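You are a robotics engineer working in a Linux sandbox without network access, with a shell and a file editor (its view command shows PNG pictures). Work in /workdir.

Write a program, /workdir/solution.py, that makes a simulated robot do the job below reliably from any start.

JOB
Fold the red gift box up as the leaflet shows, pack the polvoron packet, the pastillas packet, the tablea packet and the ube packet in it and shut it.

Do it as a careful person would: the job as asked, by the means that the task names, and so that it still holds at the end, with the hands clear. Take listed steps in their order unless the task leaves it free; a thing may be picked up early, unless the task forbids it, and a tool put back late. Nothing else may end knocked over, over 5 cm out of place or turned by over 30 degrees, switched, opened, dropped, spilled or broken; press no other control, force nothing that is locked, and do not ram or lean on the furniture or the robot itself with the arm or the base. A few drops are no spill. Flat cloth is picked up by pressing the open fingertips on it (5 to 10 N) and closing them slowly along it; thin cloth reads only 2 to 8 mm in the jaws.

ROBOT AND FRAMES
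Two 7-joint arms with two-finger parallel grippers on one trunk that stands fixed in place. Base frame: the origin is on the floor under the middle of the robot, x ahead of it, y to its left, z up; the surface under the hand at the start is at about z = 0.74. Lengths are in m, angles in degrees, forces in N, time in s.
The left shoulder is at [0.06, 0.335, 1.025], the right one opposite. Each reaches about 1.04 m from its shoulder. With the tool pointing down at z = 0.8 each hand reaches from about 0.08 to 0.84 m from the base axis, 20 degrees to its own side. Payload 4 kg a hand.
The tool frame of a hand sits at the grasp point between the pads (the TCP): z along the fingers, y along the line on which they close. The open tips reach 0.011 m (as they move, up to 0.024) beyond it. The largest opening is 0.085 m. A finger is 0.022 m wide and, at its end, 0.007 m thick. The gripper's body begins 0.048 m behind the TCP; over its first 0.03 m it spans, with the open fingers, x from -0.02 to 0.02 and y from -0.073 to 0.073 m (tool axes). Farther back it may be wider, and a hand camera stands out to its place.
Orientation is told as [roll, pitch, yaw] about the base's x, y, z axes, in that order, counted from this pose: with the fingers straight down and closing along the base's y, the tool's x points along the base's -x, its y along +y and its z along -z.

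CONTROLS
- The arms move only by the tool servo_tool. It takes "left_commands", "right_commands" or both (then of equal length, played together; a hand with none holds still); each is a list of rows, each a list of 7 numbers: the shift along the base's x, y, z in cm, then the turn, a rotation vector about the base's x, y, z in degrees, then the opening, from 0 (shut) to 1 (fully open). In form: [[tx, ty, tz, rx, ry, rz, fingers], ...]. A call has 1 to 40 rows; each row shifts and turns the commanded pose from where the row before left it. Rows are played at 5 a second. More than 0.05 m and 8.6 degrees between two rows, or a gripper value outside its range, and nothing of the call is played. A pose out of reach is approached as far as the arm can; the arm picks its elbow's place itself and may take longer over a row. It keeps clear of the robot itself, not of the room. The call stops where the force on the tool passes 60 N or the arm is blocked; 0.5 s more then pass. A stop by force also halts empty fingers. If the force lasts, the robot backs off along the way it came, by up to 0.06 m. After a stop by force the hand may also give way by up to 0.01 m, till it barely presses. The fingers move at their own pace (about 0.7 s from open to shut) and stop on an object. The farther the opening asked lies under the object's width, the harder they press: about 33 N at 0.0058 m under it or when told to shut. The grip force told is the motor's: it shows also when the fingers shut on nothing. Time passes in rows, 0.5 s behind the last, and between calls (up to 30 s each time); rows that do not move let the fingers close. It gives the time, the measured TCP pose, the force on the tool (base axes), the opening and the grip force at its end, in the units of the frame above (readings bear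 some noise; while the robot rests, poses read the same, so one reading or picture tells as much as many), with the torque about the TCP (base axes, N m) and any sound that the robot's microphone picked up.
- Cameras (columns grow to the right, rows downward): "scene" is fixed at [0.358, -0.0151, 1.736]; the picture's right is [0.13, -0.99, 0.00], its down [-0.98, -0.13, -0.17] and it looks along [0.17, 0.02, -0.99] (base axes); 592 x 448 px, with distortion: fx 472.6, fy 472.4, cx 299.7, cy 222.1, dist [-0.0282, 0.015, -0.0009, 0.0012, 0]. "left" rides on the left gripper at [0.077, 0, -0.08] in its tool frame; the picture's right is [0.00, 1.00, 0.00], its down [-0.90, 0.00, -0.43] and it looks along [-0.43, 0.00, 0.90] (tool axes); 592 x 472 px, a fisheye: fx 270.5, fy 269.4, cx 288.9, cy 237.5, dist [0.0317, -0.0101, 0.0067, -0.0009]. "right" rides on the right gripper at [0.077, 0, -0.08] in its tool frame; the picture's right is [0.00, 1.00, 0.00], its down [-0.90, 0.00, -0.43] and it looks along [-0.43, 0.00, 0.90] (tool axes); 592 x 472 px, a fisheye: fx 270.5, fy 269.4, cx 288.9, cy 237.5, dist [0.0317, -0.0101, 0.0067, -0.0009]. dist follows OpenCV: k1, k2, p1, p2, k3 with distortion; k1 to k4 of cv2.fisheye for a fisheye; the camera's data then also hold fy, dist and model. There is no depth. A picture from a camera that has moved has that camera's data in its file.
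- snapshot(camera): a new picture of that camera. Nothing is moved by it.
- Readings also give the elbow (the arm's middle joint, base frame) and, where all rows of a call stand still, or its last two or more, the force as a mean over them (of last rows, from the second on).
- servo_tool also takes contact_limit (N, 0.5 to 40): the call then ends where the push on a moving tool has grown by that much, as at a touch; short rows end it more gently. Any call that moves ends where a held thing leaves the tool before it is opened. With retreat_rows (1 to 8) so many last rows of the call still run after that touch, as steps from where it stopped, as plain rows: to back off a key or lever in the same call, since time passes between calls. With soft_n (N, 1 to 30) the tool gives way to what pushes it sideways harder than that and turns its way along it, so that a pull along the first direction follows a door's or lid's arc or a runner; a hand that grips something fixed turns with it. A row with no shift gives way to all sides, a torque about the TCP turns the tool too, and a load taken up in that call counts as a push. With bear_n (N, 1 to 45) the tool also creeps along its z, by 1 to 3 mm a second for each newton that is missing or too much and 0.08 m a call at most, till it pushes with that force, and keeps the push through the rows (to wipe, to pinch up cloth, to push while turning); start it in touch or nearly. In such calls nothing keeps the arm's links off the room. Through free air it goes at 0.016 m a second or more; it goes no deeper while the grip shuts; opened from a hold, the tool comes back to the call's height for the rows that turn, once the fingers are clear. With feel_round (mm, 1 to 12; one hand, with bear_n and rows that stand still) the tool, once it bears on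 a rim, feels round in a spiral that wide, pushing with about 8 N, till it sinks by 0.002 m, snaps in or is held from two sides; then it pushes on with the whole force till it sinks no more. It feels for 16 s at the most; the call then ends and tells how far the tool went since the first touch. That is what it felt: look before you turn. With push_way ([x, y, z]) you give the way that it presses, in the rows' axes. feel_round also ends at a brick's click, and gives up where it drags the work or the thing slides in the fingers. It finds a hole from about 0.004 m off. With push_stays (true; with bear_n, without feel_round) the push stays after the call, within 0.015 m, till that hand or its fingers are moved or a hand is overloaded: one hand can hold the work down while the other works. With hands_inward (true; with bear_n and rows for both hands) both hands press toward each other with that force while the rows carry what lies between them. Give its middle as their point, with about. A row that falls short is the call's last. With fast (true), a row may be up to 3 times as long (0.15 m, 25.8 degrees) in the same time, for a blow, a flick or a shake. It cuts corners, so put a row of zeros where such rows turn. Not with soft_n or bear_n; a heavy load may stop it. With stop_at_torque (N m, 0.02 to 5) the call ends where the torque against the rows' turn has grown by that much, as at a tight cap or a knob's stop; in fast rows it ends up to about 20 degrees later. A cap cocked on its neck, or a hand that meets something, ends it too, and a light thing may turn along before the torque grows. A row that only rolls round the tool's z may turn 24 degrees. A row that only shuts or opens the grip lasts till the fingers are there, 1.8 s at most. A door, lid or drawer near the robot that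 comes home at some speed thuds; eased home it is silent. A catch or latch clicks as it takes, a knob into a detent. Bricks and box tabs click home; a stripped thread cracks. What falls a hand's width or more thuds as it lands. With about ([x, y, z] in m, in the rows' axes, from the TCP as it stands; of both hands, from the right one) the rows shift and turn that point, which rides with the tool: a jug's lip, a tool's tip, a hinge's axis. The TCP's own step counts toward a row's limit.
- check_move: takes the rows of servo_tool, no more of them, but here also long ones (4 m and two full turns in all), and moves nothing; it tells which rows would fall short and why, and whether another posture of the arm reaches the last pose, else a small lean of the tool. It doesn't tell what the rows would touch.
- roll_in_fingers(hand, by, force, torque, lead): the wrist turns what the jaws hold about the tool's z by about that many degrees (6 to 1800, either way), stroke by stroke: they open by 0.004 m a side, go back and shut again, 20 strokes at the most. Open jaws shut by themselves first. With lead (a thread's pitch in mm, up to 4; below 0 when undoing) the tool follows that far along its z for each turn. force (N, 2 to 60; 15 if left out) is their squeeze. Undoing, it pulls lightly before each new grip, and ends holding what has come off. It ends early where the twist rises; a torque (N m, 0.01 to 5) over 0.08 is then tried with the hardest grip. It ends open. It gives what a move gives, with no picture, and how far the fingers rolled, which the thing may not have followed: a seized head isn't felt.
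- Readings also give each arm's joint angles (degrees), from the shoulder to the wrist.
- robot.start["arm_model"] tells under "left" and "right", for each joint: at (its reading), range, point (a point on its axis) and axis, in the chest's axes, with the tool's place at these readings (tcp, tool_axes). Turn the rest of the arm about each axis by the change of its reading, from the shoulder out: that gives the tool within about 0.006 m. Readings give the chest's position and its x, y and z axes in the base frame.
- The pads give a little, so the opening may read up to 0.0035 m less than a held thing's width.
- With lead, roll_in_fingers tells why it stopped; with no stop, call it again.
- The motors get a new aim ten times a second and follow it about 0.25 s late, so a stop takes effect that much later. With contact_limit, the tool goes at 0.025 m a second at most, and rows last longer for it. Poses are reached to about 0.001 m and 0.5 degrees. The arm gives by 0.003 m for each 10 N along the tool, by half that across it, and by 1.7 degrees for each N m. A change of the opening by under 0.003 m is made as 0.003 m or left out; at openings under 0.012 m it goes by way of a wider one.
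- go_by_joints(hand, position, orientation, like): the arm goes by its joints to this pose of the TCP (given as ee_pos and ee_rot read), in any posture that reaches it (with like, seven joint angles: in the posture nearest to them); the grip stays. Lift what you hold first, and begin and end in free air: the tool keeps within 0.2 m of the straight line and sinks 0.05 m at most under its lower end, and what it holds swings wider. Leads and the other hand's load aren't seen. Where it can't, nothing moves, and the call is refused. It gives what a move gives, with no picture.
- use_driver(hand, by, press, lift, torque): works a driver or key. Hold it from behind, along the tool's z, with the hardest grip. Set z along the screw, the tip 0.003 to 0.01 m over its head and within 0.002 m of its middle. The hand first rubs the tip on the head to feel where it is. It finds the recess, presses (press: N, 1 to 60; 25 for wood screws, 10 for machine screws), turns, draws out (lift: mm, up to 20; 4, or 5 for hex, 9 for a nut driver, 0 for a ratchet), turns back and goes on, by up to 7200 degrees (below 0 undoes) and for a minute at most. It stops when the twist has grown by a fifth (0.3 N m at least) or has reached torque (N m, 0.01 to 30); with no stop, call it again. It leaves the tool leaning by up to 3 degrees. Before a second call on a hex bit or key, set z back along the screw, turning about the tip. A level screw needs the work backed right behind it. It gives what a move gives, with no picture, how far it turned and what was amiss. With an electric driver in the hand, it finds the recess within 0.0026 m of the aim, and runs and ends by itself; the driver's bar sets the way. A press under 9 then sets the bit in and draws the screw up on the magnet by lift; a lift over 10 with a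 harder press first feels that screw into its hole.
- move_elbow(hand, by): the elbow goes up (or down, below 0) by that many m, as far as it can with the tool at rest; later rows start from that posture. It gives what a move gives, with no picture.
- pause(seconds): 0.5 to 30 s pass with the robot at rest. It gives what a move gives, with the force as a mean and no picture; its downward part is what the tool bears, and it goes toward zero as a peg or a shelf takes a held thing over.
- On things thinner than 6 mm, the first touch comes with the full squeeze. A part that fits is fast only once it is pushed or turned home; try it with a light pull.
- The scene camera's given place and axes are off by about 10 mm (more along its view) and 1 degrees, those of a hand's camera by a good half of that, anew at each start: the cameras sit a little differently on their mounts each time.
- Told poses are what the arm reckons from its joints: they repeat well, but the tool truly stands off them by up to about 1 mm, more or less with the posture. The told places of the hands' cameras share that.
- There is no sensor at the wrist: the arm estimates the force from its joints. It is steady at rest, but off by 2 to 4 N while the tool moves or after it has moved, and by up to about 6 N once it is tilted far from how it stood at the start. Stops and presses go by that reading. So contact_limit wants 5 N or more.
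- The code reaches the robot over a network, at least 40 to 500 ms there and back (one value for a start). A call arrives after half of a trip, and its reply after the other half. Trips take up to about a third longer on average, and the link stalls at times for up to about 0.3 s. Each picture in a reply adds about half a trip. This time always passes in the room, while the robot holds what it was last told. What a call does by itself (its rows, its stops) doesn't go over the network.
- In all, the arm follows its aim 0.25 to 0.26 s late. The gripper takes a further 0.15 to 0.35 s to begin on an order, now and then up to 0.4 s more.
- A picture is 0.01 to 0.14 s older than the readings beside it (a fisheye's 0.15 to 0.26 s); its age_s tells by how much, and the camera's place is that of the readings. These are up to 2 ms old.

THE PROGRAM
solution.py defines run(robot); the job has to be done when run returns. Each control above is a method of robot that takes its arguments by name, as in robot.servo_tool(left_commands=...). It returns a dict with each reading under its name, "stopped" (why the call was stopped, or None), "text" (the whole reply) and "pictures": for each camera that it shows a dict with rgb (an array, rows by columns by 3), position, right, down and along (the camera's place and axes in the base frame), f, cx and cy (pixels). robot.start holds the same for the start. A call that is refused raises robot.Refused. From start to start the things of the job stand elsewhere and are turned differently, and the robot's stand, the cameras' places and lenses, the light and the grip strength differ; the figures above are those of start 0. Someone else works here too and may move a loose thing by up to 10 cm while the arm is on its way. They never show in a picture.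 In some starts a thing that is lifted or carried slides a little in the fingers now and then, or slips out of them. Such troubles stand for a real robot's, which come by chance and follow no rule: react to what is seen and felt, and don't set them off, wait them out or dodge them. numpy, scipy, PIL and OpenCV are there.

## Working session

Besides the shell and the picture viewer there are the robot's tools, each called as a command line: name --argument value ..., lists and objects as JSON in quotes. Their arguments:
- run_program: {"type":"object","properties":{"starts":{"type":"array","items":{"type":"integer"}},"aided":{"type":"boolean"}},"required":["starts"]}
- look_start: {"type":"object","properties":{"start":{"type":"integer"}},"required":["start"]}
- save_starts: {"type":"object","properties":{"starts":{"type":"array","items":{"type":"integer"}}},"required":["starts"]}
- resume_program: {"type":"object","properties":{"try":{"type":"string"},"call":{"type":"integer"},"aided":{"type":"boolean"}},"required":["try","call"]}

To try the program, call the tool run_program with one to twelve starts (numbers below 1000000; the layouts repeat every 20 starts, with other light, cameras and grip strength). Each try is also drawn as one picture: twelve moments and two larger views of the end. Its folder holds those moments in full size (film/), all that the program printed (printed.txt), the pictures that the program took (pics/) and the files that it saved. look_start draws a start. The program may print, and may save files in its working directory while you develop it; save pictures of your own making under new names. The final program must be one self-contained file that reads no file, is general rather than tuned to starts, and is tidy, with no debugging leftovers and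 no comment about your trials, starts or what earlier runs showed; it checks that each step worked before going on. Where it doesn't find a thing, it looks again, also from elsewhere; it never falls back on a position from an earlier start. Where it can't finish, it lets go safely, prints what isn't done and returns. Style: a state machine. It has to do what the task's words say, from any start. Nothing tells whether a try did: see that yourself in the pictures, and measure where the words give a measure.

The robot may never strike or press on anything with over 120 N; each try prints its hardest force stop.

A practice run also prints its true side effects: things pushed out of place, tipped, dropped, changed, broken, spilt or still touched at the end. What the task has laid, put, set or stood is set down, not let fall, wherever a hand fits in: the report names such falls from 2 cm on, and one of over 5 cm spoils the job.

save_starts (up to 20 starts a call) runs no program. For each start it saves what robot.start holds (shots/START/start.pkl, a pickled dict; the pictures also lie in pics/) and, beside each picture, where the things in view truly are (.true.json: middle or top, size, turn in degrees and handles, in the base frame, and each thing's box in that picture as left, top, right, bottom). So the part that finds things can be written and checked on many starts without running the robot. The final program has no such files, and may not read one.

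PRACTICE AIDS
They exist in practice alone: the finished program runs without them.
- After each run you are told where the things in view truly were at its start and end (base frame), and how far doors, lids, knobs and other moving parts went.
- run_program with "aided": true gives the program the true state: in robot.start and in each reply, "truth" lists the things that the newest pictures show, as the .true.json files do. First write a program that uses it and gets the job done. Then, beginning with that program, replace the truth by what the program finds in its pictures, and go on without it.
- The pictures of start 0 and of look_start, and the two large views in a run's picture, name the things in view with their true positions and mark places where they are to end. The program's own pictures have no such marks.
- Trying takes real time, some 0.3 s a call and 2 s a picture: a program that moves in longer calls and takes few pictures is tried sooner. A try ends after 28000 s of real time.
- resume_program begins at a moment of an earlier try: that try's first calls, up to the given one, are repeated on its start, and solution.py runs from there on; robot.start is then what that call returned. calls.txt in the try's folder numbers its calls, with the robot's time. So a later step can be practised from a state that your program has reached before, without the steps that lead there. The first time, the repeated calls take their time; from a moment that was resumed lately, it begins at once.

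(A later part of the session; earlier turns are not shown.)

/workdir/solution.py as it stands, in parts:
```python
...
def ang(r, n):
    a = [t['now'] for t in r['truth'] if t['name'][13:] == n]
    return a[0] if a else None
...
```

```bash
cd /workdir; cat > dev/lib1.py <<'E'
import numpy as np, cv2, pickle
from scipy.spatial.transform import Rotation as Rot
np.set_printoptions(suppress=True, linewidth=200)
R0 = np.diag([-1.0, 1.0, -1.0]); UP = np.array([0, 0, 1.0])
def unit(v):
    v = np.asarray(v, float); return v / np.linalg.norm(v)
def rpy_to_R(rpy): return Rot.from_euler('xyz', rpy, degrees=True).as_matrix() @ R0
def rot(axis, deg): return Rot.from_rotvec(unit(axis) * np.radians(deg)).as_matrix()
def sin(a): return np.sin(np.radians(a))
def cos(a): return np.cos(np.radians(a))
def reach(w): return 11 + np.sqrt(57.5**2 - (37 - (85 - w) / 2)**2) - 44
def ori(lean=0, to=(1, 0), yaw=0):
    """box-frame tool axes: yaw 0 = camera to the front; then the hand leans towards 'to'."""
    R = rot(UP, yaw) @ np.array([[0, -1, 0], [-1, 0, 0], [0, 0, -1.0]]).T
    return rot(np.cross(UP, [*to, 0]), lean) @ R
def corners(w): return np.array([[x, s * (w / 2 + y), 0] for x in (-11, 11) for s in (-1, 1) for y in (0, 7)])
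def G(p, R, w=0, touch=None, off=None):
    """pose with the tips' middle at p; touch: the tips' foremost point along that direction lies in p's plane; off: tool point placed at p"""
    p = np.array(p, float)
    if touch is not None:
        d = unit(touch); p = p - d * (corners(w) @ R.T @ d).max()
    if off is not None: p = p - R @ np.array(off, float)
    return p - R[:, 2] * reach(w), R, w
NAMES = {'front wall': 'F', 'back wall': 'B', 'lid': 'Lid', 'tuck flap': 'Tuck'}
def short(n): return NAMES.get(n) or ''.join(w[0] for w in n.split()).upper()
class Rig:
    def __init__(s, robot):
        s.robot = robot; s.last = robot.start; s.pose = {}; s.w = {}; s.ang = {}
        for h in ('left', 'right'):
            s.pose[h] = s.meas(h); s.w[h] = min(85, robot.start[h + '_grip_width'] * 1000)
        s.c = np.zeros(3); s.R = np.eye(3); s.locate()
    def meas(s, h): return np.array(s.last[h + '_ee_pos'], float) * 1000, rpy_to_R(s.last[h + '_ee_rot'])
    def truth_pose(s):
        T = {t['name'][13:]: t for t in s.last['truth'] if t['name'].startswith('red')}
        if '' not in T: return s.c, np.degrees(np.arctan2(s.R[1, 0], s.R[0, 0])), 0
        b = T['']; c = np.array([*b['centre'][:2], 0.74]) * 1000; yaw = np.radians(b['yaw'])
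        if yaw > 0: yaw -= np.pi
        flat = {'left outer wall': (-93.2, 0), 'right outer wall': (93.2, 0), 'back wall': (0, 59), 'front wall': (0, -59), 'left inner wall': (-163.1, 0), 'right inner wall': (163.1, 0), 'left wall top': (-156.2, 0), 'right wall top': (156.2, 0), 'lid': (0, 121.9), 'tuck flap': (0, 236.6)}
        a, w = [(0, 0)], [c[:2]]
        for n, q in flat.items():
            if n in T and T[n]['pivot'][2] < 0.7435: a.append(q); w.append(np.array(T[n]['pivot'][:2]) * 1000)
        a = np.array(a) @ [1, 1j]; w = np.array(w) @ [1, 1j]
        if len(a) > 3:
            yaw = np.angle(np.sum((w - w.mean()) * np.conj(a - a.mean()))); z = w.mean() - a.mean() * np.exp(1j * yaw); c[:2] = z.real, z.imag
        return c, np.degrees(yaw), b['tilt']
    def locate(s):
        s.c, yaw, _ = s.truth_pose(); s.R = rot(UP, yaw)
    def cmd(s, h):
        p, R = s.pose[h]; return s.R.T @ (p - s.c), s.R.T @ R, s.w[h]
    def shifted(s, h, d, w=None):
        p, R, w0 = s.cmd(h); return p + np.array(d, float), R, w0 if w is None else w
    def force(s, h): return s.R.T @ np.array(s.last[h + '_wrist_force'])
    def rows(s, h, way, step, turn):
        p, R = s.pose[h]; w0 = s.w[h]; out = []
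        for (p1, R1, w) in way:
            p1 = s.c + s.R @ p1; R1 = s.R @ R1
            rv = Rot.from_matrix(R1 @ R.T).as_rotvec(degrees=True)
            n = int(max(1, np.ceil(np.linalg.norm(p1 - p) / step), np.ceil(np.linalg.norm(rv) / turn)))
            out += [[*((p1 - p) / 10 / n), *(rv / n), (w0 + (w - w0) * (i + 1) / n) / 85] for i in range(n)]
            p, R, w0 = p1, R1, w
        return [[float(x) for x in r] for r in out], (p, R), w0
    def go(s, left=None, right=None, step=35, turn=8.0, tag=None, **kw):
        rows = {}
        for h, w in (('left', left), ('right', right)):
            if w is not None: rows[h], s.pose[h], s.w[h] = s.rows(h, w, step, turn)
        n = max(len(r) for r in rows.values())
        for h in rows: rows[h] += [[0] * 6 + [s.w[h] / 85]] * (n - len(rows[h]))
        for i in range(0, n, 40):
            s.last = s.robot.servo_tool(**{h + '_commands': rows[h][i:i + 40] for h in rows}, **kw)
            note = ' // '.join(l for l in s.last['text'].split('\n') if not l.startswith(('time_s', 'left_', 'right_', 'chest', 'left joints allow', 'right joints allow')))
            if note: print('NOTE', note[:300])
            if s.last['stopped'] or 'out of reach' in note or 'short by' in note:
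                for h in rows: s.pose[h] = s.meas(h)
                if 'contact_limit' not in kw: s.show('FAIL', rows); s.snap('scene'); raise SystemExit
                break
        if tag is not None: s.show(tag, rows)
        return s.last
    def show(s, tag, hands=()):
        info = ''
        for h in hands:
            e = s.R.T @ (s.meas(h)[0] - s.pose[h][0])
            info += ' %s e(%.0f %.0f %.0f) F(%.0f %.0f %.0f)' % (h[0].upper(), *e, *s.force(h))
        c, yaw, tilt = s.truth_pose(); d = s.R.T @ (c - s.c)
        parts = []
        for t in s.last['truth']:
            if 'now' in t:
                n = short(t['name'][13:])
                if abs(t['now'] - s.ang.get(n, 0)) > 1.5: parts.append('%s %.0f' % (n, t['now'])); s.ang[n] = t['now']
        print('%s:%s | box %.0f %.0f %.1f%s |' % (tag, info, d[0], d[1], yaw - np.degrees(np.arctan2(s.R[1, 0], s.R[0, 0])), ' tilt %s' % tilt if tilt else ''), ' '.join(sorted(parts)))
    def snap(s, *cams):
        for c in cams: r = s.robot.snapshot(camera=c); s.last = {**s.last, 'truth': r['truth']}
    def free(s, h, up=45):
        s.go(**{h: [s.shifted(h, (0, 0, up))]}); s.pose[h] = s.meas(h)
    def press(s, h, u, v, R, w=0, force=25, side=(0, 0), z=3, above=40):
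        s.go(**{h: [G((u, v, z + above), R, w, -UP)]})
        s.go(**{h: [G((u, v, z + 4), R, w, -UP)]}, step=15); f0 = s.force(h)
        s.go(**{h: [G((u, v, z - 0.25 * force), R, w, -UP)]}, step=5)
        for k in range(2):
            e = np.array([*side, force]) - (s.force(h) - f0)
            s.go(**{h: [s.shifted(h, -e * [0.45, 0.45, 0.38])]}, step=4, tag='press' if k else None)
def wall_pt(hinge, out, along, a, r, t=1.5):
    """point on the outer face of a panel folded by a; hinge point, outward direction when flat"""
    out = np.array([*out, 0.0]); d = out * cos(a) + UP * sin(a); n = -out * sin(a) + UP * cos(a)
    return np.array(hinge, float) + np.array(along, float) + d * r - n * t, n
E
cat > dev/steps.py <<'E'
def arc(hinge, out, R, off, w, angles, radii, along=(0, 0, 0)):
    return [G(wall_pt(hinge, out, along, a, r)[0], R, w, off=off) for a, r in zip(angles, np.broadcast_to(radii, len(angles)))]

def front_peel(A):
    H = (25, -59, 1.5); out = (0, -1); R = ori(); o = (-11, 0, 0)
    A.go(left=[G((-10, 10, 80), ori(28, (0, 1)), 85)], right=[G((25, -130, 80), R, 0, off=o)])
    A.press('left', 10, 10, ori(28, (0, 1)), 85, 32, side=(0, 4))
    A.go(right=[G((25, -130, 10), R, 0, off=o)]); A.go(right=[G((25, -128, 0), R, 0, off=o)], step=5)
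    A.go(right=arc(H, out, R, o, 0, [0], 53), step=3, tag='push')
    A.go(right=arc(H, out, R, o, 0, range(3, 25, 3), 53), step=3, tag='peel')
    A.go(right=arc(H, out, R, o, 0, [24, 0], 72), step=8, tag='off')
    A.go(right=arc(H, out, R, o, 0, [0], 56), step=4, tag='again')
    A.go(right=arc(H, out, R, o, 0, range(4, 45, 4), np.linspace(55, 48, 11)), tag='44')
    A.go(right=arc(H, out, R, o, 0, range(49, 70, 5), 48), tag='69')
    A.go(right=arc(H, out, R, o, 0, [60, 45, 30, 20], [48, 50, 55, 75]), step=10, tag='free')
    A.go(left=[A.shifted('left', (0, 0, 70))], right=[A.shifted('right', (0, -10, 80))], step=15, tag='clear')

def tip_up(A):
    A.locate()
    RL = ori(20, (-1, 0), 90); RR = ori(50, (0.9, 0.45), -65)
    A.go(right=[G((200, 60, 150), ori(25, (1, 0), -30), 0), G((190, 200, 60), RR, 0)])
    A.go(left=[G((-40, -100, 80), RL, 0, -UP)])
    A.go(left=[G((-40, -100, 36), RL, 0, -UP)])
    for z in (20, 10, 0): A.go(left=[G((-40, -103, z), RL, 0, -UP)], step=4, tag=z)
    A.snap('scene', 'right'); A.show('tipped')
E
cat > dev/main.py <<'E'
def run(robot):
    A = Rig(robot)
    front_peel(A)
    tip_up(A)
E
cat > dev/mk.sh <<'E'
cd /workdir; cat dev/lib1.py dev/steps.py dev/main.py > solution.py; python3 -m py_compile solution.py
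E
sh dev/mk.sh
```

```text
(no output)
```

run_program --starts '[1]' --aided true

```text
start 1: the program ran to its end; ended at 39 s after 24 calls; force stops 0; side effects: gift box front is still touched; picture: runs/019_start1/film.png
truly, at the start (base frame, m): red gift box middle [0.476, 0.006, 0.741], turned -93.0 degrees; polvoron packet middle [0.434, 0.3, 0.751], turned -98.0 degrees; red gift box inside top [0.48, 0.006, 0.743], turned -93.0 degrees; pastillas packet middle [0.599, 0.321, 0.75], turned -95.0 degrees; tablea packet middle [0.449, -0.297, 0.752], turned -86.0 degrees; ube packet middle [0.56, -0.273, 0.749], turned -115.0 degrees; red gift box left inner wall middle [0.486, 0.2, 0.741], turned to 0.0 degrees (shut 90.0, open 0.0); red gift box left wall top middle [0.484, 0.166, 0.741], turned to 0.0 degrees (shut 90.0, open 0.0); red gift box left outer wall middle [0.482, 0.131, 0.741], turned to -0.0 degrees (shut 90.0, open 0.0); red gift box left back ear middle [0.571, 0.118, 0.741], turned to 0.0 degrees (shut 90.0, open 0.0); red gift box left front ear middle [0.393, 0.127, 0.741], turned to -0.0 degrees (shut 90.0, open 0.0); red gift box right inner wall middle [0.467, -0.188, 0.741], turned to 0.0 degrees (shut 90.0, open 0.0); red gift box right wall top middle [0.468, -0.153, 0.741], turned to 0.0 degrees (shut 90.0, open 0.0); red gift box right outer wall middle [0.47, -0.119, 0.741], turned to -0.0 degrees (shut 90.0, open 0.0); red gift box right back ear middle [0.559, -0.114, 0.741], turned to 0.0 degrees (shut 90.0, open 0.0); red gift box left lid wing middle [0.661, 0.102, 0.741], turned to 0.0 degrees (shut 90.0, open 0.0)
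truly, at the end (base frame, m): red gift box middle [0.471, 0.007, 0.757], turned -93.0 degrees; polvoron packet middle [0.434, 0.3, 0.751], turned -98.0 degrees; red gift box inside top [0.475, 0.007, 0.76], turned -93.0 degrees; pastillas packet middle [0.599, 0.321, 0.75], turned -95.0 degrees; tablea packet middle [0.449, -0.297, 0.752], turned -86.0 degrees; ube packet middle [0.56, -0.273, 0.749], turned -115.0 degrees; red gift box front wall middle [0.383, 0.012, 0.742], turned to 15.0 degrees (shut 90.0, open 0.0); red gift box left front ear middle [0.39, 0.128, 0.742], turned to 0.0 degrees (shut 90.0, open 0.0); red gift box right lid wing middle [0.64, -0.106, 0.804], turned to 0.0 degrees (shut 90.0, open 0.0); red gift box left outer wall middle [0.477, 0.132, 0.757], turned to 0.2 degrees (shut 90.0, open 0.0); red gift box left wall top middle [0.479, 0.167, 0.757], turned to -0.0 degrees (shut 90.0, open 0.0); red gift box right back ear middle [0.552, -0.113, 0.781], turned to 0.0 degrees (shut 90.0, open 0.0); red gift box right front ear middle [0.379, -0.104, 0.742], turned to 0.0 degrees (shut 90.0, open 0.0); red gift box left inner wall middle [0.48, 0.201, 0.758], turned to -0.0 degrees (shut 90.0, open 0.0); red gift box back wall middle [0.559, 0.003, 0.781], turned to -0.4 degrees (shut 90.0, open 0.0); red gift box left back ear middle [0.563, 0.119, 0.781], turned to 0.0 degrees (shut 90.0, open 0.0)
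truly, parts that move: red gift box left inner wall turns from 90 (shut) to 0 (open) degrees: 0 at the start, 0 to 0 on the way, -0 at the end; red gift box left wall top turns from 90 (shut) to 0 (open) degrees: 0 at the start, 0 to 0 on the way, -0 at the end; red gift box left outer wall turns from 90 (shut) to 0 (open) degrees: -0 at the start, -0 to 0.2 on the way, 0.2 at the end; red gift box left back ear turns from 90 (shut) to 0 (open) degrees: 0 at the start, 0 to 0 on the way, 0 at the end; red gift box left front ear turns from 90 (shut) to 0 (open) degrees: -0 at the start, -0 to -0 on the way, 0 at the end; red gift box right inner wall turns from 90 (shut) to 0 (open) degrees: 0 at the start, 0 to 0 on the way, -0 at the end; red gift box right wall top turns from 90 (shut) to 0 (open) degrees: 0 at the start, 0 to 0 on the way, -0 at the end; red gift box right outer wall turns from 90 (shut) to 0 (open) degrees: -0 at the start, -0 to 0.2 on the way, 0.2 at the end
press: L e(3 6 17) F(0 2 28) | box -0 0 -0.0 | 
push: R e(-1 -9 -0) F(2 -17 6) | box -0 0 0.1 | 
peel: R e(-0 -9 -1) F(1 -14 2) | box 0 1 0.2 | F 19
off: R e(-1 1 0) F(2 -0 2) | box 0 1 0.2 | F 3
again: R e(-1 -5 -1) F(3 -11 3) | box 0 1 0.2 | 
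44: R e(-3 -3 1) F(-0 -6 6) | box -0 2 0.3 | F 51
69: R e(-2 -1 -0) F(-1 -4 0) | box -0 2 0.3 | F 71
free: R e(-1 1 0) F(1 -1 3) | box -0 2 0.3 | F 33
clear: L e(0 -0 0) F(2 -1 -0) R e(-1 1 -0) F(2 -1 2) | box -1 -2 0.0 | 
20: L e(0 -0 0) F(-2 1 -0) | box -0 -0 0.1 | F 20
10: L e(0 -1 0) F(1 -0 0) | box 0 -1 -0.2 tilt 6 | F 15
0: L e(0 -0 3) F(0 -1 5) | box 0 -3 -0.2 tilt 15 | 
tipped: | box 0 -3 -0.2 tilt 15 |
```

```bash
cd /workdir && ls && ls dev runs && cat dev/lib1.py && cat dev/steps.py && cat dev/main.py && cat dev/mk.sh && cat dev/m.py && cat dev/cam.py
```

```text
__pycache__
dev
pics
runs
shots
solution.py
start0
dev:
a.png
b.png
cam.py
e1.py
e2.py
lib0.py
lib1.py
m.py
main.py
mk.sh
scenes0.png
scenes12.png
scenes18.png
scenes6.png
steps.py

runs:
002_start0
003_start0
004_start0
005_start0
006_start0
007_start0
008_start0
009_start1
010_start1
011_start1
012_start1
013_start1
014_start1
015_start1
016_start1
017_start1
018_start1
019_start1
import numpy as np, cv2, pickle
from scipy.spatial.transform import Rotation as Rot
np.set_printoptions(suppress=True, linewidth=200)
R0 = np.diag([-1.0, 1.0, -1.0]); UP = np.array([0, 0, 1.0])
def unit(v):
    v = np.asarray(v, float); return v / np.linalg.norm(v)
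def rpy_to_R(rpy): return Rot.from_euler('xyz', rpy, degrees=True).as_matrix() @ R0
def rot(axis, deg): return Rot.from_rotvec(unit(axis) * np.radians(deg)).as_matrix()
def sin(a): return np.sin(np.radians(a))
def cos(a): return np.cos(np.radians(a))
def reach(w): return 11 + np.sqrt(57.5**2 - (37 - (85 - w) / 2)**2) - 44
def ori(lean=0, to=(1, 0), yaw=0):
    """box-frame tool axes: yaw 0 = camera to the front; then the hand leans towards 'to'."""
    R = rot(UP, yaw) @ np.array([[0, -1, 0], [-1, 0, 0], [0, 0, -1.0]]).T
    return rot(np.cross(UP, [*to, 0]), lean) @ R
def corners(w): return np.array([[x, s * (w / 2 + y), 0] for x in (-11, 11) for s in (-1, 1) for y in (0, 7)])
def G(p, R, w=0, touch=None, off=None):
    """pose with the tips' middle at p; touch: the tips' foremost point along that direction lies in p's plane; off: tool point placed at p"""
    p = np.array(p, float)
    if touch is not None:
        d = unit(touch); p = p - d * (corners(w) @ R.T @ d).max()
    if off is not None: p = p - R @ np.array(off, float)
    return p - R[:, 2] * reach(w), R, w
NAMES = {'front wall': 'F', 'back wall': 'B', 'lid': 'Lid', 'tuck flap': 'Tuck'}
def short(n): return NAMES.get(n) or ''.join(w[0] for w in n.split()).upper()
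class Rig:
    def __init__(s, robot):
        s.robot = robot; s.last = robot.start; s.pose = {}; s.w = {}; s.ang = {}
        for h in ('left', 'right'):
            s.pose[h] = s.meas(h); s.w[h] = min(85, robot.start[h + '_grip_width'] * 1000)
        s.c = np.zeros(3); s.R = np.eye(3); s.locate()
    def meas(s, h): return np.array(s.last[h + '_ee_pos'], float) * 1000, rpy_to_R(s.last[h + '_ee_rot'])
    def truth_pose(s):
        T = {t['name'][13:]: t for t in s.last['truth'] if t['name'].startswith('red')}
        if '' not in T: return s.c, np.degrees(np.arctan2(s.R[1, 0], s.R[0, 0])), 0
        b = T['']; c = np.array([*b['centre'][:2], 0.74]) * 1000; yaw = np.radians(b['yaw'])
        if yaw > 0: yaw -= np.pi
        flat = {'left outer wall': (-93.2, 0), 'right outer wall': (93.2, 0), 'back wall': (0, 59), 'front wall': (0, -59), 'left inner wall': (-163.1, 0), 'right inner wall': (163.1, 0), 'left wall top': (-156.2, 0), 'right wall top': (156.2, 0), 'lid': (0, 121.9), 'tuck flap': (0, 236.6)}
        a, w = [(0, 0)], [c[:2]]
        for n, q in flat.items():
            if n in T and T[n]['pivot'][2] < 0.7435: a.append(q); w.append(np.array(T[n]['pivot'][:2]) * 1000)
        a = np.array(a) @ [1, 1j]; w = np.array(w) @ [1, 1j]
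        if len(a) > 3:
            yaw = np.angle(np.sum((w - w.mean()) * np.conj(a - a.mean()))); z = w.mean() - a.mean() * np.exp(1j * yaw); c[:2] = z.real, z.imag
        return c, np.degrees(yaw), b['tilt']
    def locate(s):
        s.c, yaw, _ = s.truth_pose(); s.R = rot(UP, yaw)
    def cmd(s, h):
        p, R = s.pose[h]; return s.R.T @ (p - s.c), s.R.T @ R, s.w[h]
    def shifted(s, h, d, w=None):
        p, R, w0 = s.cmd(h); return p + np.array(d, float), R, w0 if w is None else w
    def force(s, h): return s.R.T @ np.array(s.last[h + '_wrist_force'])
    def rows(s, h, way, step, turn):
        p, R = s.pose[h]; w0 = s.w[h]; out = []
        for (p1, R1, w) in way:
            p1 = s.c + s.R @ p1; R1 = s.R @ R1
            rv = Rot.from_matrix(R1 @ R.T).as_rotvec(degrees=True)
            n = int(max(1, np.ceil(np.linalg.norm(p1 - p) / step), np.ceil(np.linalg.norm(rv) / turn)))
            out += [[*((p1 - p) / 10 / n), *(rv / n), (w0 + (w - w0) * (i + 1) / n) / 85] for i in range(n)]
            p, R, w0 = p1, R1, w
        return [[float(x) for x in r] for r in out], (p, R), w0
    def go(s, left=None, right=None, step=35, turn=8.0, tag=None, **kw):
        rows = {}
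        for h, w in (('left', left), ('right', right)):
            if w is not None: rows[h], s.pose[h], s.w[h] = s.rows(h, w, step, turn)
        n = max(len(r) for r in rows.values())
        for h in rows: rows[h] += [[0] * 6 + [s.w[h] / 85]] * (n - len(rows[h]))
        for i in range(0, n, 40):
            s.last = s.robot.servo_tool(**{h + '_commands': rows[h][i:i + 40] for h in rows}, **kw)
            note = ' // '.join(l for l in s.last['text'].split('\n') if not l.startswith(('time_s', 'left_', 'right_', 'chest', 'left joints allow', 'right joints allow')))
            if note: print('NOTE', note[:300])
            if s.last['stopped'] or 'out of reach' in note or 'short by' in note:
                for h in rows: s.pose[h] = s.meas(h)
                if 'contact_limit' not in kw: s.show('FAIL', rows); s.snap('scene'); raise SystemExit
                break
        if tag is not None: s.show(tag, rows)
        return s.last
    def show(s, tag, hands=()):
        info = ''
        for h in hands:
            e = s.R.T @ (s.meas(h)[0] - s.pose[h][0])
            info += ' %s e(%.0f %.0f %.0f) F(%.0f %.0f %.0f)' % (h[0].upper(), *e, *s.force(h))
        c, yaw, tilt = s.truth_pose(); d = s.R.T @ (c - s.c)
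        parts = []
        for t in s.last['truth']:
            if 'now' in t:
                n = short(t['name'][13:])
                if abs(t['now'] - s.ang.get(n, 0)) > 1.5: parts.append('%s %.0f' % (n, t['now'])); s.ang[n] = t['now']
        print('%s:%s | box %.0f %.0f %.1f%s |' % (tag, info, d[0], d[1], yaw - np.degrees(np.arctan2(s.R[1, 0], s.R[0, 0])), ' tilt %s' % tilt if tilt else ''), ' '.join(sorted(parts)))
    def snap(s, *cams):
        for c in cams: r = s.robot.snapshot(camera=c); s.last = {**s.last, 'truth': r['truth']}
    def free(s, h, up=45):
        s.go(**{h: [s.shifted(h, (0, 0, up))]}); s.pose[h] = s.meas(h)
    def press(s, h, u, v, R, w=0, force=25, side=(0, 0), z=3, above=40):
        s.go(**{h: [G((u, v, z + above), R, w, -UP)]})
        s.go(**{h: [G((u, v, z + 4), R, w, -UP)]}, step=15); f0 = s.force(h)
        s.go(**{h: [G((u, v, z - 0.25 * force), R, w, -UP)]}, step=5)
        for k in range(2):
            e = np.array([*side, force]) - (s.force(h) - f0)
            s.go(**{h: [s.shifted(h, -e * [0.45, 0.45, 0.38])]}, step=4, tag='press' if k else None)
def wall_pt(hinge, out, along, a, r, t=1.5):
    """point on the outer face of a panel folded by a; hinge point, outward direction when flat"""
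    out = np.array([*out, 0.0]); d = out * cos(a) + UP * sin(a); n = -out * sin(a) + UP * cos(a)
    return np.array(hinge, float) + np.array(along, float) + d * r - n * t, n
def arc(hinge, out, R, off, w, angles, radii, along=(0, 0, 0)):
    return [G(wall_pt(hinge, out, along, a, r)[0], R, w, off=off) for a, r in zip(angles, np.broadcast_to(radii, len(angles)))]

def front_peel(A):
    H = (25, -59, 1.5); out = (0, -1); R = ori(); o = (-11, 0, 0)
    A.go(left=[G((-10, 10, 80), ori(28, (0, 1)), 85)], right=[G((25, -130, 80), R, 0, off=o)])
    A.press('left', 10, 10, ori(28, (0, 1)), 85, 32, side=(0, 4))
    A.go(right=[G((25, -130, 10), R, 0, off=o)]); A.go(right=[G((25, -128, 0), R, 0, off=o)], step=5)
    A.go(right=arc(H, out, R, o, 0, [0], 53), step=3, tag='push')
    A.go(right=arc(H, out, R, o, 0, range(3, 25, 3), 53), step=3, tag='peel')
    A.go(right=arc(H, out, R, o, 0, [24, 0], 72), step=8, tag='off')
    A.go(right=arc(H, out, R, o, 0, [0], 56), step=4, tag='again')
    A.go(right=arc(H, out, R, o, 0, range(4, 45, 4), np.linspace(55, 48, 11)), tag='44')
    A.go(right=arc(H, out, R, o, 0, range(49, 70, 5), 48), tag='69')
    A.go(right=arc(H, out, R, o, 0, [60, 45, 30, 20], [48, 50, 55, 75]), step=10, tag='free')
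    A.go(left=[A.shifted('left', (0, 0, 70))], right=[A.shifted('right', (0, -10, 80))], step=15, tag='clear')

def tip_up(A):
    A.locate()
    RL = ori(20, (-1, 0), 90); RR = ori(50, (0.9, 0.45), -65)
    A.go(right=[G((200, 60, 150), ori(25, (1, 0), -30), 0), G((190, 200, 60), RR, 0)])
    A.go(left=[G((-40, -100, 80), RL, 0, -UP)])
    A.go(left=[G((-40, -100, 36), RL, 0, -UP)])
    for z in (20, 10, 0): A.go(left=[G((-40, -103, z), RL, 0, -UP)], step=4, tag=z)
    A.snap('scene', 'right'); A.show('tipped')
def run(robot):
    A = Rig(robot)
    front_peel(A)
    tip_up(A)
cd /workdir; cat dev/lib1.py dev/steps.py dev/main.py > solution.py; python3 -m py_compile solution.py
import sys, cv2, glob, numpy as np
# usage: m.py run  n_last | idx list ; montage of pics
d=sorted(glob.glob('/workdir/runs/%s_*'%sys.argv[1]))[0] if sys.argv[1]!='-' else sorted(glob.glob('/workdir/runs/*'))[-1]
fs=sorted(glob.glob(d+'/pics/*.png'))[3:]
sel=sys.argv[2] if len(sys.argv)>2 else ':'
sc=float(sys.argv[3]) if len(sys.argv)>3 else 1
cols=int(sys.argv[4]) if len(sys.argv)>4 else 3
fs=eval('fs[%s]'%sel) if ':' in sel else [fs[int(i)] for i in sel.split(',')]
ims=[]
for f in fs:
    im=cv2.imread(f)
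    if 'scene' in f: im=cv2.copyMakeBorder(im,0,24,0,0,0)
    else: im=cv2.rotate(im,cv2.ROTATE_180)
    im=cv2.resize(im,None,fx=sc,fy=sc,interpolation=cv2.INTER_AREA if sc<1 else cv2.INTER_CUBIC)
    cv2.putText(im,f.split('/')[-1][:-4],(3,15),0,.5,(0,255,255),1); ims.append(im)
cols=min(cols,len(ims))
while len(ims)%cols: ims.append(np.zeros_like(ims[0]))
cv2.imwrite('/workdir/dev/a.png',np.vstack([np.hstack(ims[i:i+cols]) for i in range(0,len(ims),cols)]))
import numpy as np, cv2, json
def load(path):
    c=json.load(open(path[:-4]+'.json')); c['rgb']=cv2.imread(path)[:,:,::-1].copy(); return c
def project(c,P):
    P=np.asarray(P,float); d=P.reshape(-1,3)-np.array(c['position'])
    x,y,z=d@np.array(c['right']),d@np.array(c['down']),d@np.array(c['along'])
    k=c['dist']
    if c['model']=='fisheye':
        r=np.hypot(x,y)+1e-12; t=np.arctan2(r,z); t2=t*t
        td=t*(1+t2*(k[0]+t2*(k[1]+t2*(k[2]+t2*k[3]))))
        u,v=x/r*td,y/r*td
    else:
        x,y=x/z,y/z; r2=x*x+y*y; s=1+r2*(k[0]+r2*(k[1]+r2*k[4]))
        u=x*s+2*k[2]*x*y+k[3]*(r2+2*x*x); v=y*s+k[2]*(r2+2*y*y)+2*k[3]*x*y
    return np.stack([c['cx']+c['f']*u,c['cy']+c['fy']*v],-1).reshape(P.shape[:-1]+(2,))
def ortho(c,origin,ex,ey,xr,yr,res):
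    xs=np.arange(xr[0],xr[1],res); ys=np.arange(yr[1],yr[0],-res)
    X,Y=np.meshgrid(xs,ys)
    P=np.array(origin)+X[...,None]*np.array(ex)+Y[...,None]*np.array(ey)
    uv=project(c,P).astype(np.float32)
    return cv2.remap(c['rgb'],uv[...,0],uv[...,1],cv2.INTER_CUBIC)
```

View /workdir/start0/pics/000_scene.png

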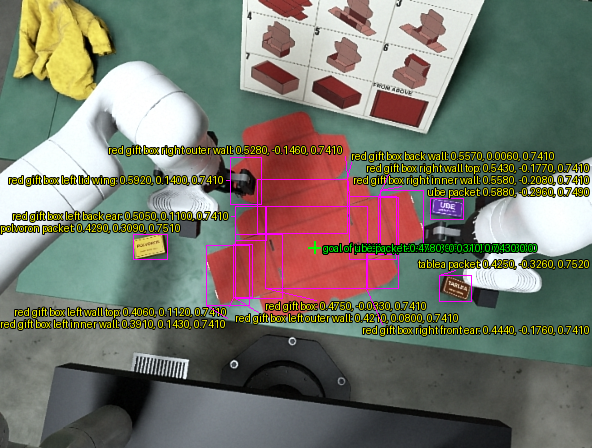

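```bash
cd /workdir && python3 - <<'E'
import cv2,glob,json
for n in range(20):
    pass
import numpy as np
ims=[]
for n in (1,3,5,8):
    im=cv2.imread(f'shots/{n}/pics/000_scene.png'); ims.append(im)
cv2.imwrite('dev/a.png',np.vstack([np.hstack(ims[:2]),np.hstack(ims[2:])]))
print(open('shots/1/pics/000_scene.true.json').read()[:5000])
E
cat runs/019_start1/calls.txt | cut -c1-150; cat runs/019_start1/printed.txt
```

```text
{"time_s": 0.0, "things": [{"name": "red gift box", "centre": [0.476, 0.006, 0.741], "size": [0.186, 0.118, 0.003], "yaw": -93.0, "tilt": 0, "foot_top_z": [0.74, 0.743], "box": [259, 191, 345, 276]}, {"name": "polvoron packet", "centre": [0.434, 0.3, 0.751], "size": [0.062, 0.04, 0.022], "yaw": -98.0, "tilt": 0, "foot_top_z": [0.74, 0.762], "box": [196, 152, 224, 181]}, {"name": "red gift box inside", "top": [0.48, 0.006, 0.743], "size": [0.142, 0.091], "yaw": -93.0}, {"name": "pastillas packet", "centre": [0.599, 0.321, 0.75], "size": [0.06, 0.036, 0.02], "yaw": -95.0, "tilt": 0, "foot_top_z": [0.74, 0.76], "box": [244, 109, 262, 129]}, {"name": "tablea packet", "centre": [0.449, -0.297, 0.752], "size": [0.052, 0.036, 0.024], "yaw": -86.0, "tilt": 0, "foot_top_z": [0.74, 0.764], "box": [373, 314, 402, 341]}, {"name": "ube packet", "centre": [0.56, -0.273, 0.749], "size": [0.064, 0.032, 0.018], "yaw": -115.0, "tilt": 0, "foot_top_z": [0.74, 0.758], "box": [401, 283, 418, 301]}, {"name": "red gift box left inner wall", "centre": [0.486, 0.2, 0.741], "handles": [[0.487, 0.223, 0.741]], "moves": "turns", "axis": [1.0, -0.05, 0.0], "pivot": [0.484, 0.169, 0.741], "now": 0.0, "shut_open": [90.0, 0.0], "box": [228, 159, 275, 201]}, {"name": "red gift box left wall top", "centre": [0.484, 0.166, 0.741], "moves": "turns", "axis": [1.0, -0.05, 0.0], "pivot":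 [0.484, 0.162, 0.741], "now": 0.0, "shut_open": [90.0, 0.0], "box": [242, 174, 276, 203]}, {"name": "red gift box left outer wall", "centre": [0.482, 0.131, 0.741], "moves": "turns", "axis": [1.0, -0.05, 0.0], "pivot": [0.481, 0.099, 0.741], "now": -0.0, "shut_open": [90.0, 0.0], "box": [242, 174, 294, 221]}, {"name": "red gift box left back ear", "centre": [0.571, 0.118, 0.741], "handles": [[0.568, 0.139, 0.741]], "moves": "turns", "axis": [1.0, -0.05, 0.0], "pivot": [0.572, 0.091, 0.741], "now": 0.0, "shut_open": [90.0, 0.0], "box": [282, 167, 312, 191]}, {"name": "red gift box left front ear", "centre": [0.393, 0.127, 0.741], "handles": [[0.398, 0.147, 0.741]], "moves": "turns", "axis": [1.0, -0.05, 0.0], "pivot": [0.39, 0.101, 0.741], "now": -0.0, "shut_open": [90.0, 0.0], "box": [233, 209, 259, 238]}, {"name": "red gift box right inner wall", "centre": [0.467, -0.188, 0.741], "handles": [[0.465, -0.211, 0.741]], "moves": "turns", "axis": [-1.0, 0.05, 0.0], "pivot": [0.468, -0.157, 0.741], "now": 0.0, "shut_open": [90.0, 0.0], "box": [331, 264, 378, 314]}, {"name": "red gift box right wall top", "centre": [0.468, -0.153, 0.741], "moves": "turns", "axis": [-1.0, 0.05, 0.0], "pivot": [0.468, -0.15, 0.741], "now": 0.0, "shut_open": [90.0, 0.0], "box": [330, 263, 364, 296]}, {"name": "red gift box right outer wall", "centre": [0.47, -0.119, 0.741], "moves": "turns", "axis": [-1.0, 0.05, 0.0], "pivot": [0.472, -0.087, 0.741], "now": -0.0, "shut_open": [90.0, 0.0], "box": [310, 244, 364, 296]}, {"name": "red gift box right back ear", "centre": [0.559, -0.114, 0.741], "handles": [[0.555, -0.135, 0.741]], "moves": "turns", "axis": [-1.0, 0.05, 0.0], "pivot": [0.563, -0.088, 0.741], "now": 0.0, "shut_open": [90.0, 0.0], "box": [345, 226, 373, 256]}, {"name": "red gift box left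 lid wing", "centre": [0.661, 0.102, 0.741], "handles": [[0.675, 0.124, 0.741]], "moves": "turns", "axis": [1.0, -0.05, 0.0], "pivot": [0.658, 0.079, 0.741], "now": 0.0, "shut_open": [90.0, 0.0], "box": [312, 144, 345, 178]}]}
1 3.3 s servo_tool
2 4.3 s servo_tool
3 5.5 s servo_tool
4 6.6 s servo_tool
5 7.6 s servo_tool
6 8.4 s servo_tool
7 9.5 s servo_tool
8 10.7 s servo_tool
9 12.4 s servo_tool
10 14.6 s servo_tool
11 16.6 s servo_tool
12 18.0 s servo_tool
13 20.7 s servo_tool
14 22.3 s servo_tool
15 24.6 s servo_tool
16 27.2 s servo_tool
17 31.0 s servo_tool
18 34.0 s servo_tool
19 35.0 s servo_tool
20 36.6 s servo_tool
21 37.7 s servo_tool
22 38.9 s servo_tool
23 39.0 s snapshot
24 39.1 s snapshot
press: L e(3 6 17) F(0 2 28) | box -0 0 -0.0 | 
push: R e(-1 -9 -0) F(2 -17 6) | box -0 0 0.1 | 
peel: R e(-0 -9 -1) F(1 -14 2) | box 0 1 0.2 | F 19
off: R e(-1 1 0) F(2 -0 2) | box 0 1 0.2 | F 3
again: R e(-1 -5 -1) F(3 -11 3) | box 0 1 0.2 | 
44: R e(-3 -3 1) F(-0 -6 6) | box -0 2 0.3 | F 51
69: R e(-2 -1 -0) F(-1 -4 0) | box -0 2 0.3 | F 71
free: R e(-1 1 0) F(1 -1 3) | box -0 2 0.3 | F 33
clear: L e(0 -0 0) F(2 -1 -0) R e(-1 1 -0) F(2 -1 2) | box -1 -2 0.0 | 
20: L e(0 -0 0) F(-2 1 -0) | box -0 -0 0.1 | F 20
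10: L e(0 -1 0) F(1 -0 0) | box 0 -1 -0.2 tilt 6 | F 15
0: L e(0 -0 3) F(0 -1 5) | box 0 -3 -0.2 tilt 15 | 
tipped: | box 0 -3 -0.2 tilt 15 | 
```

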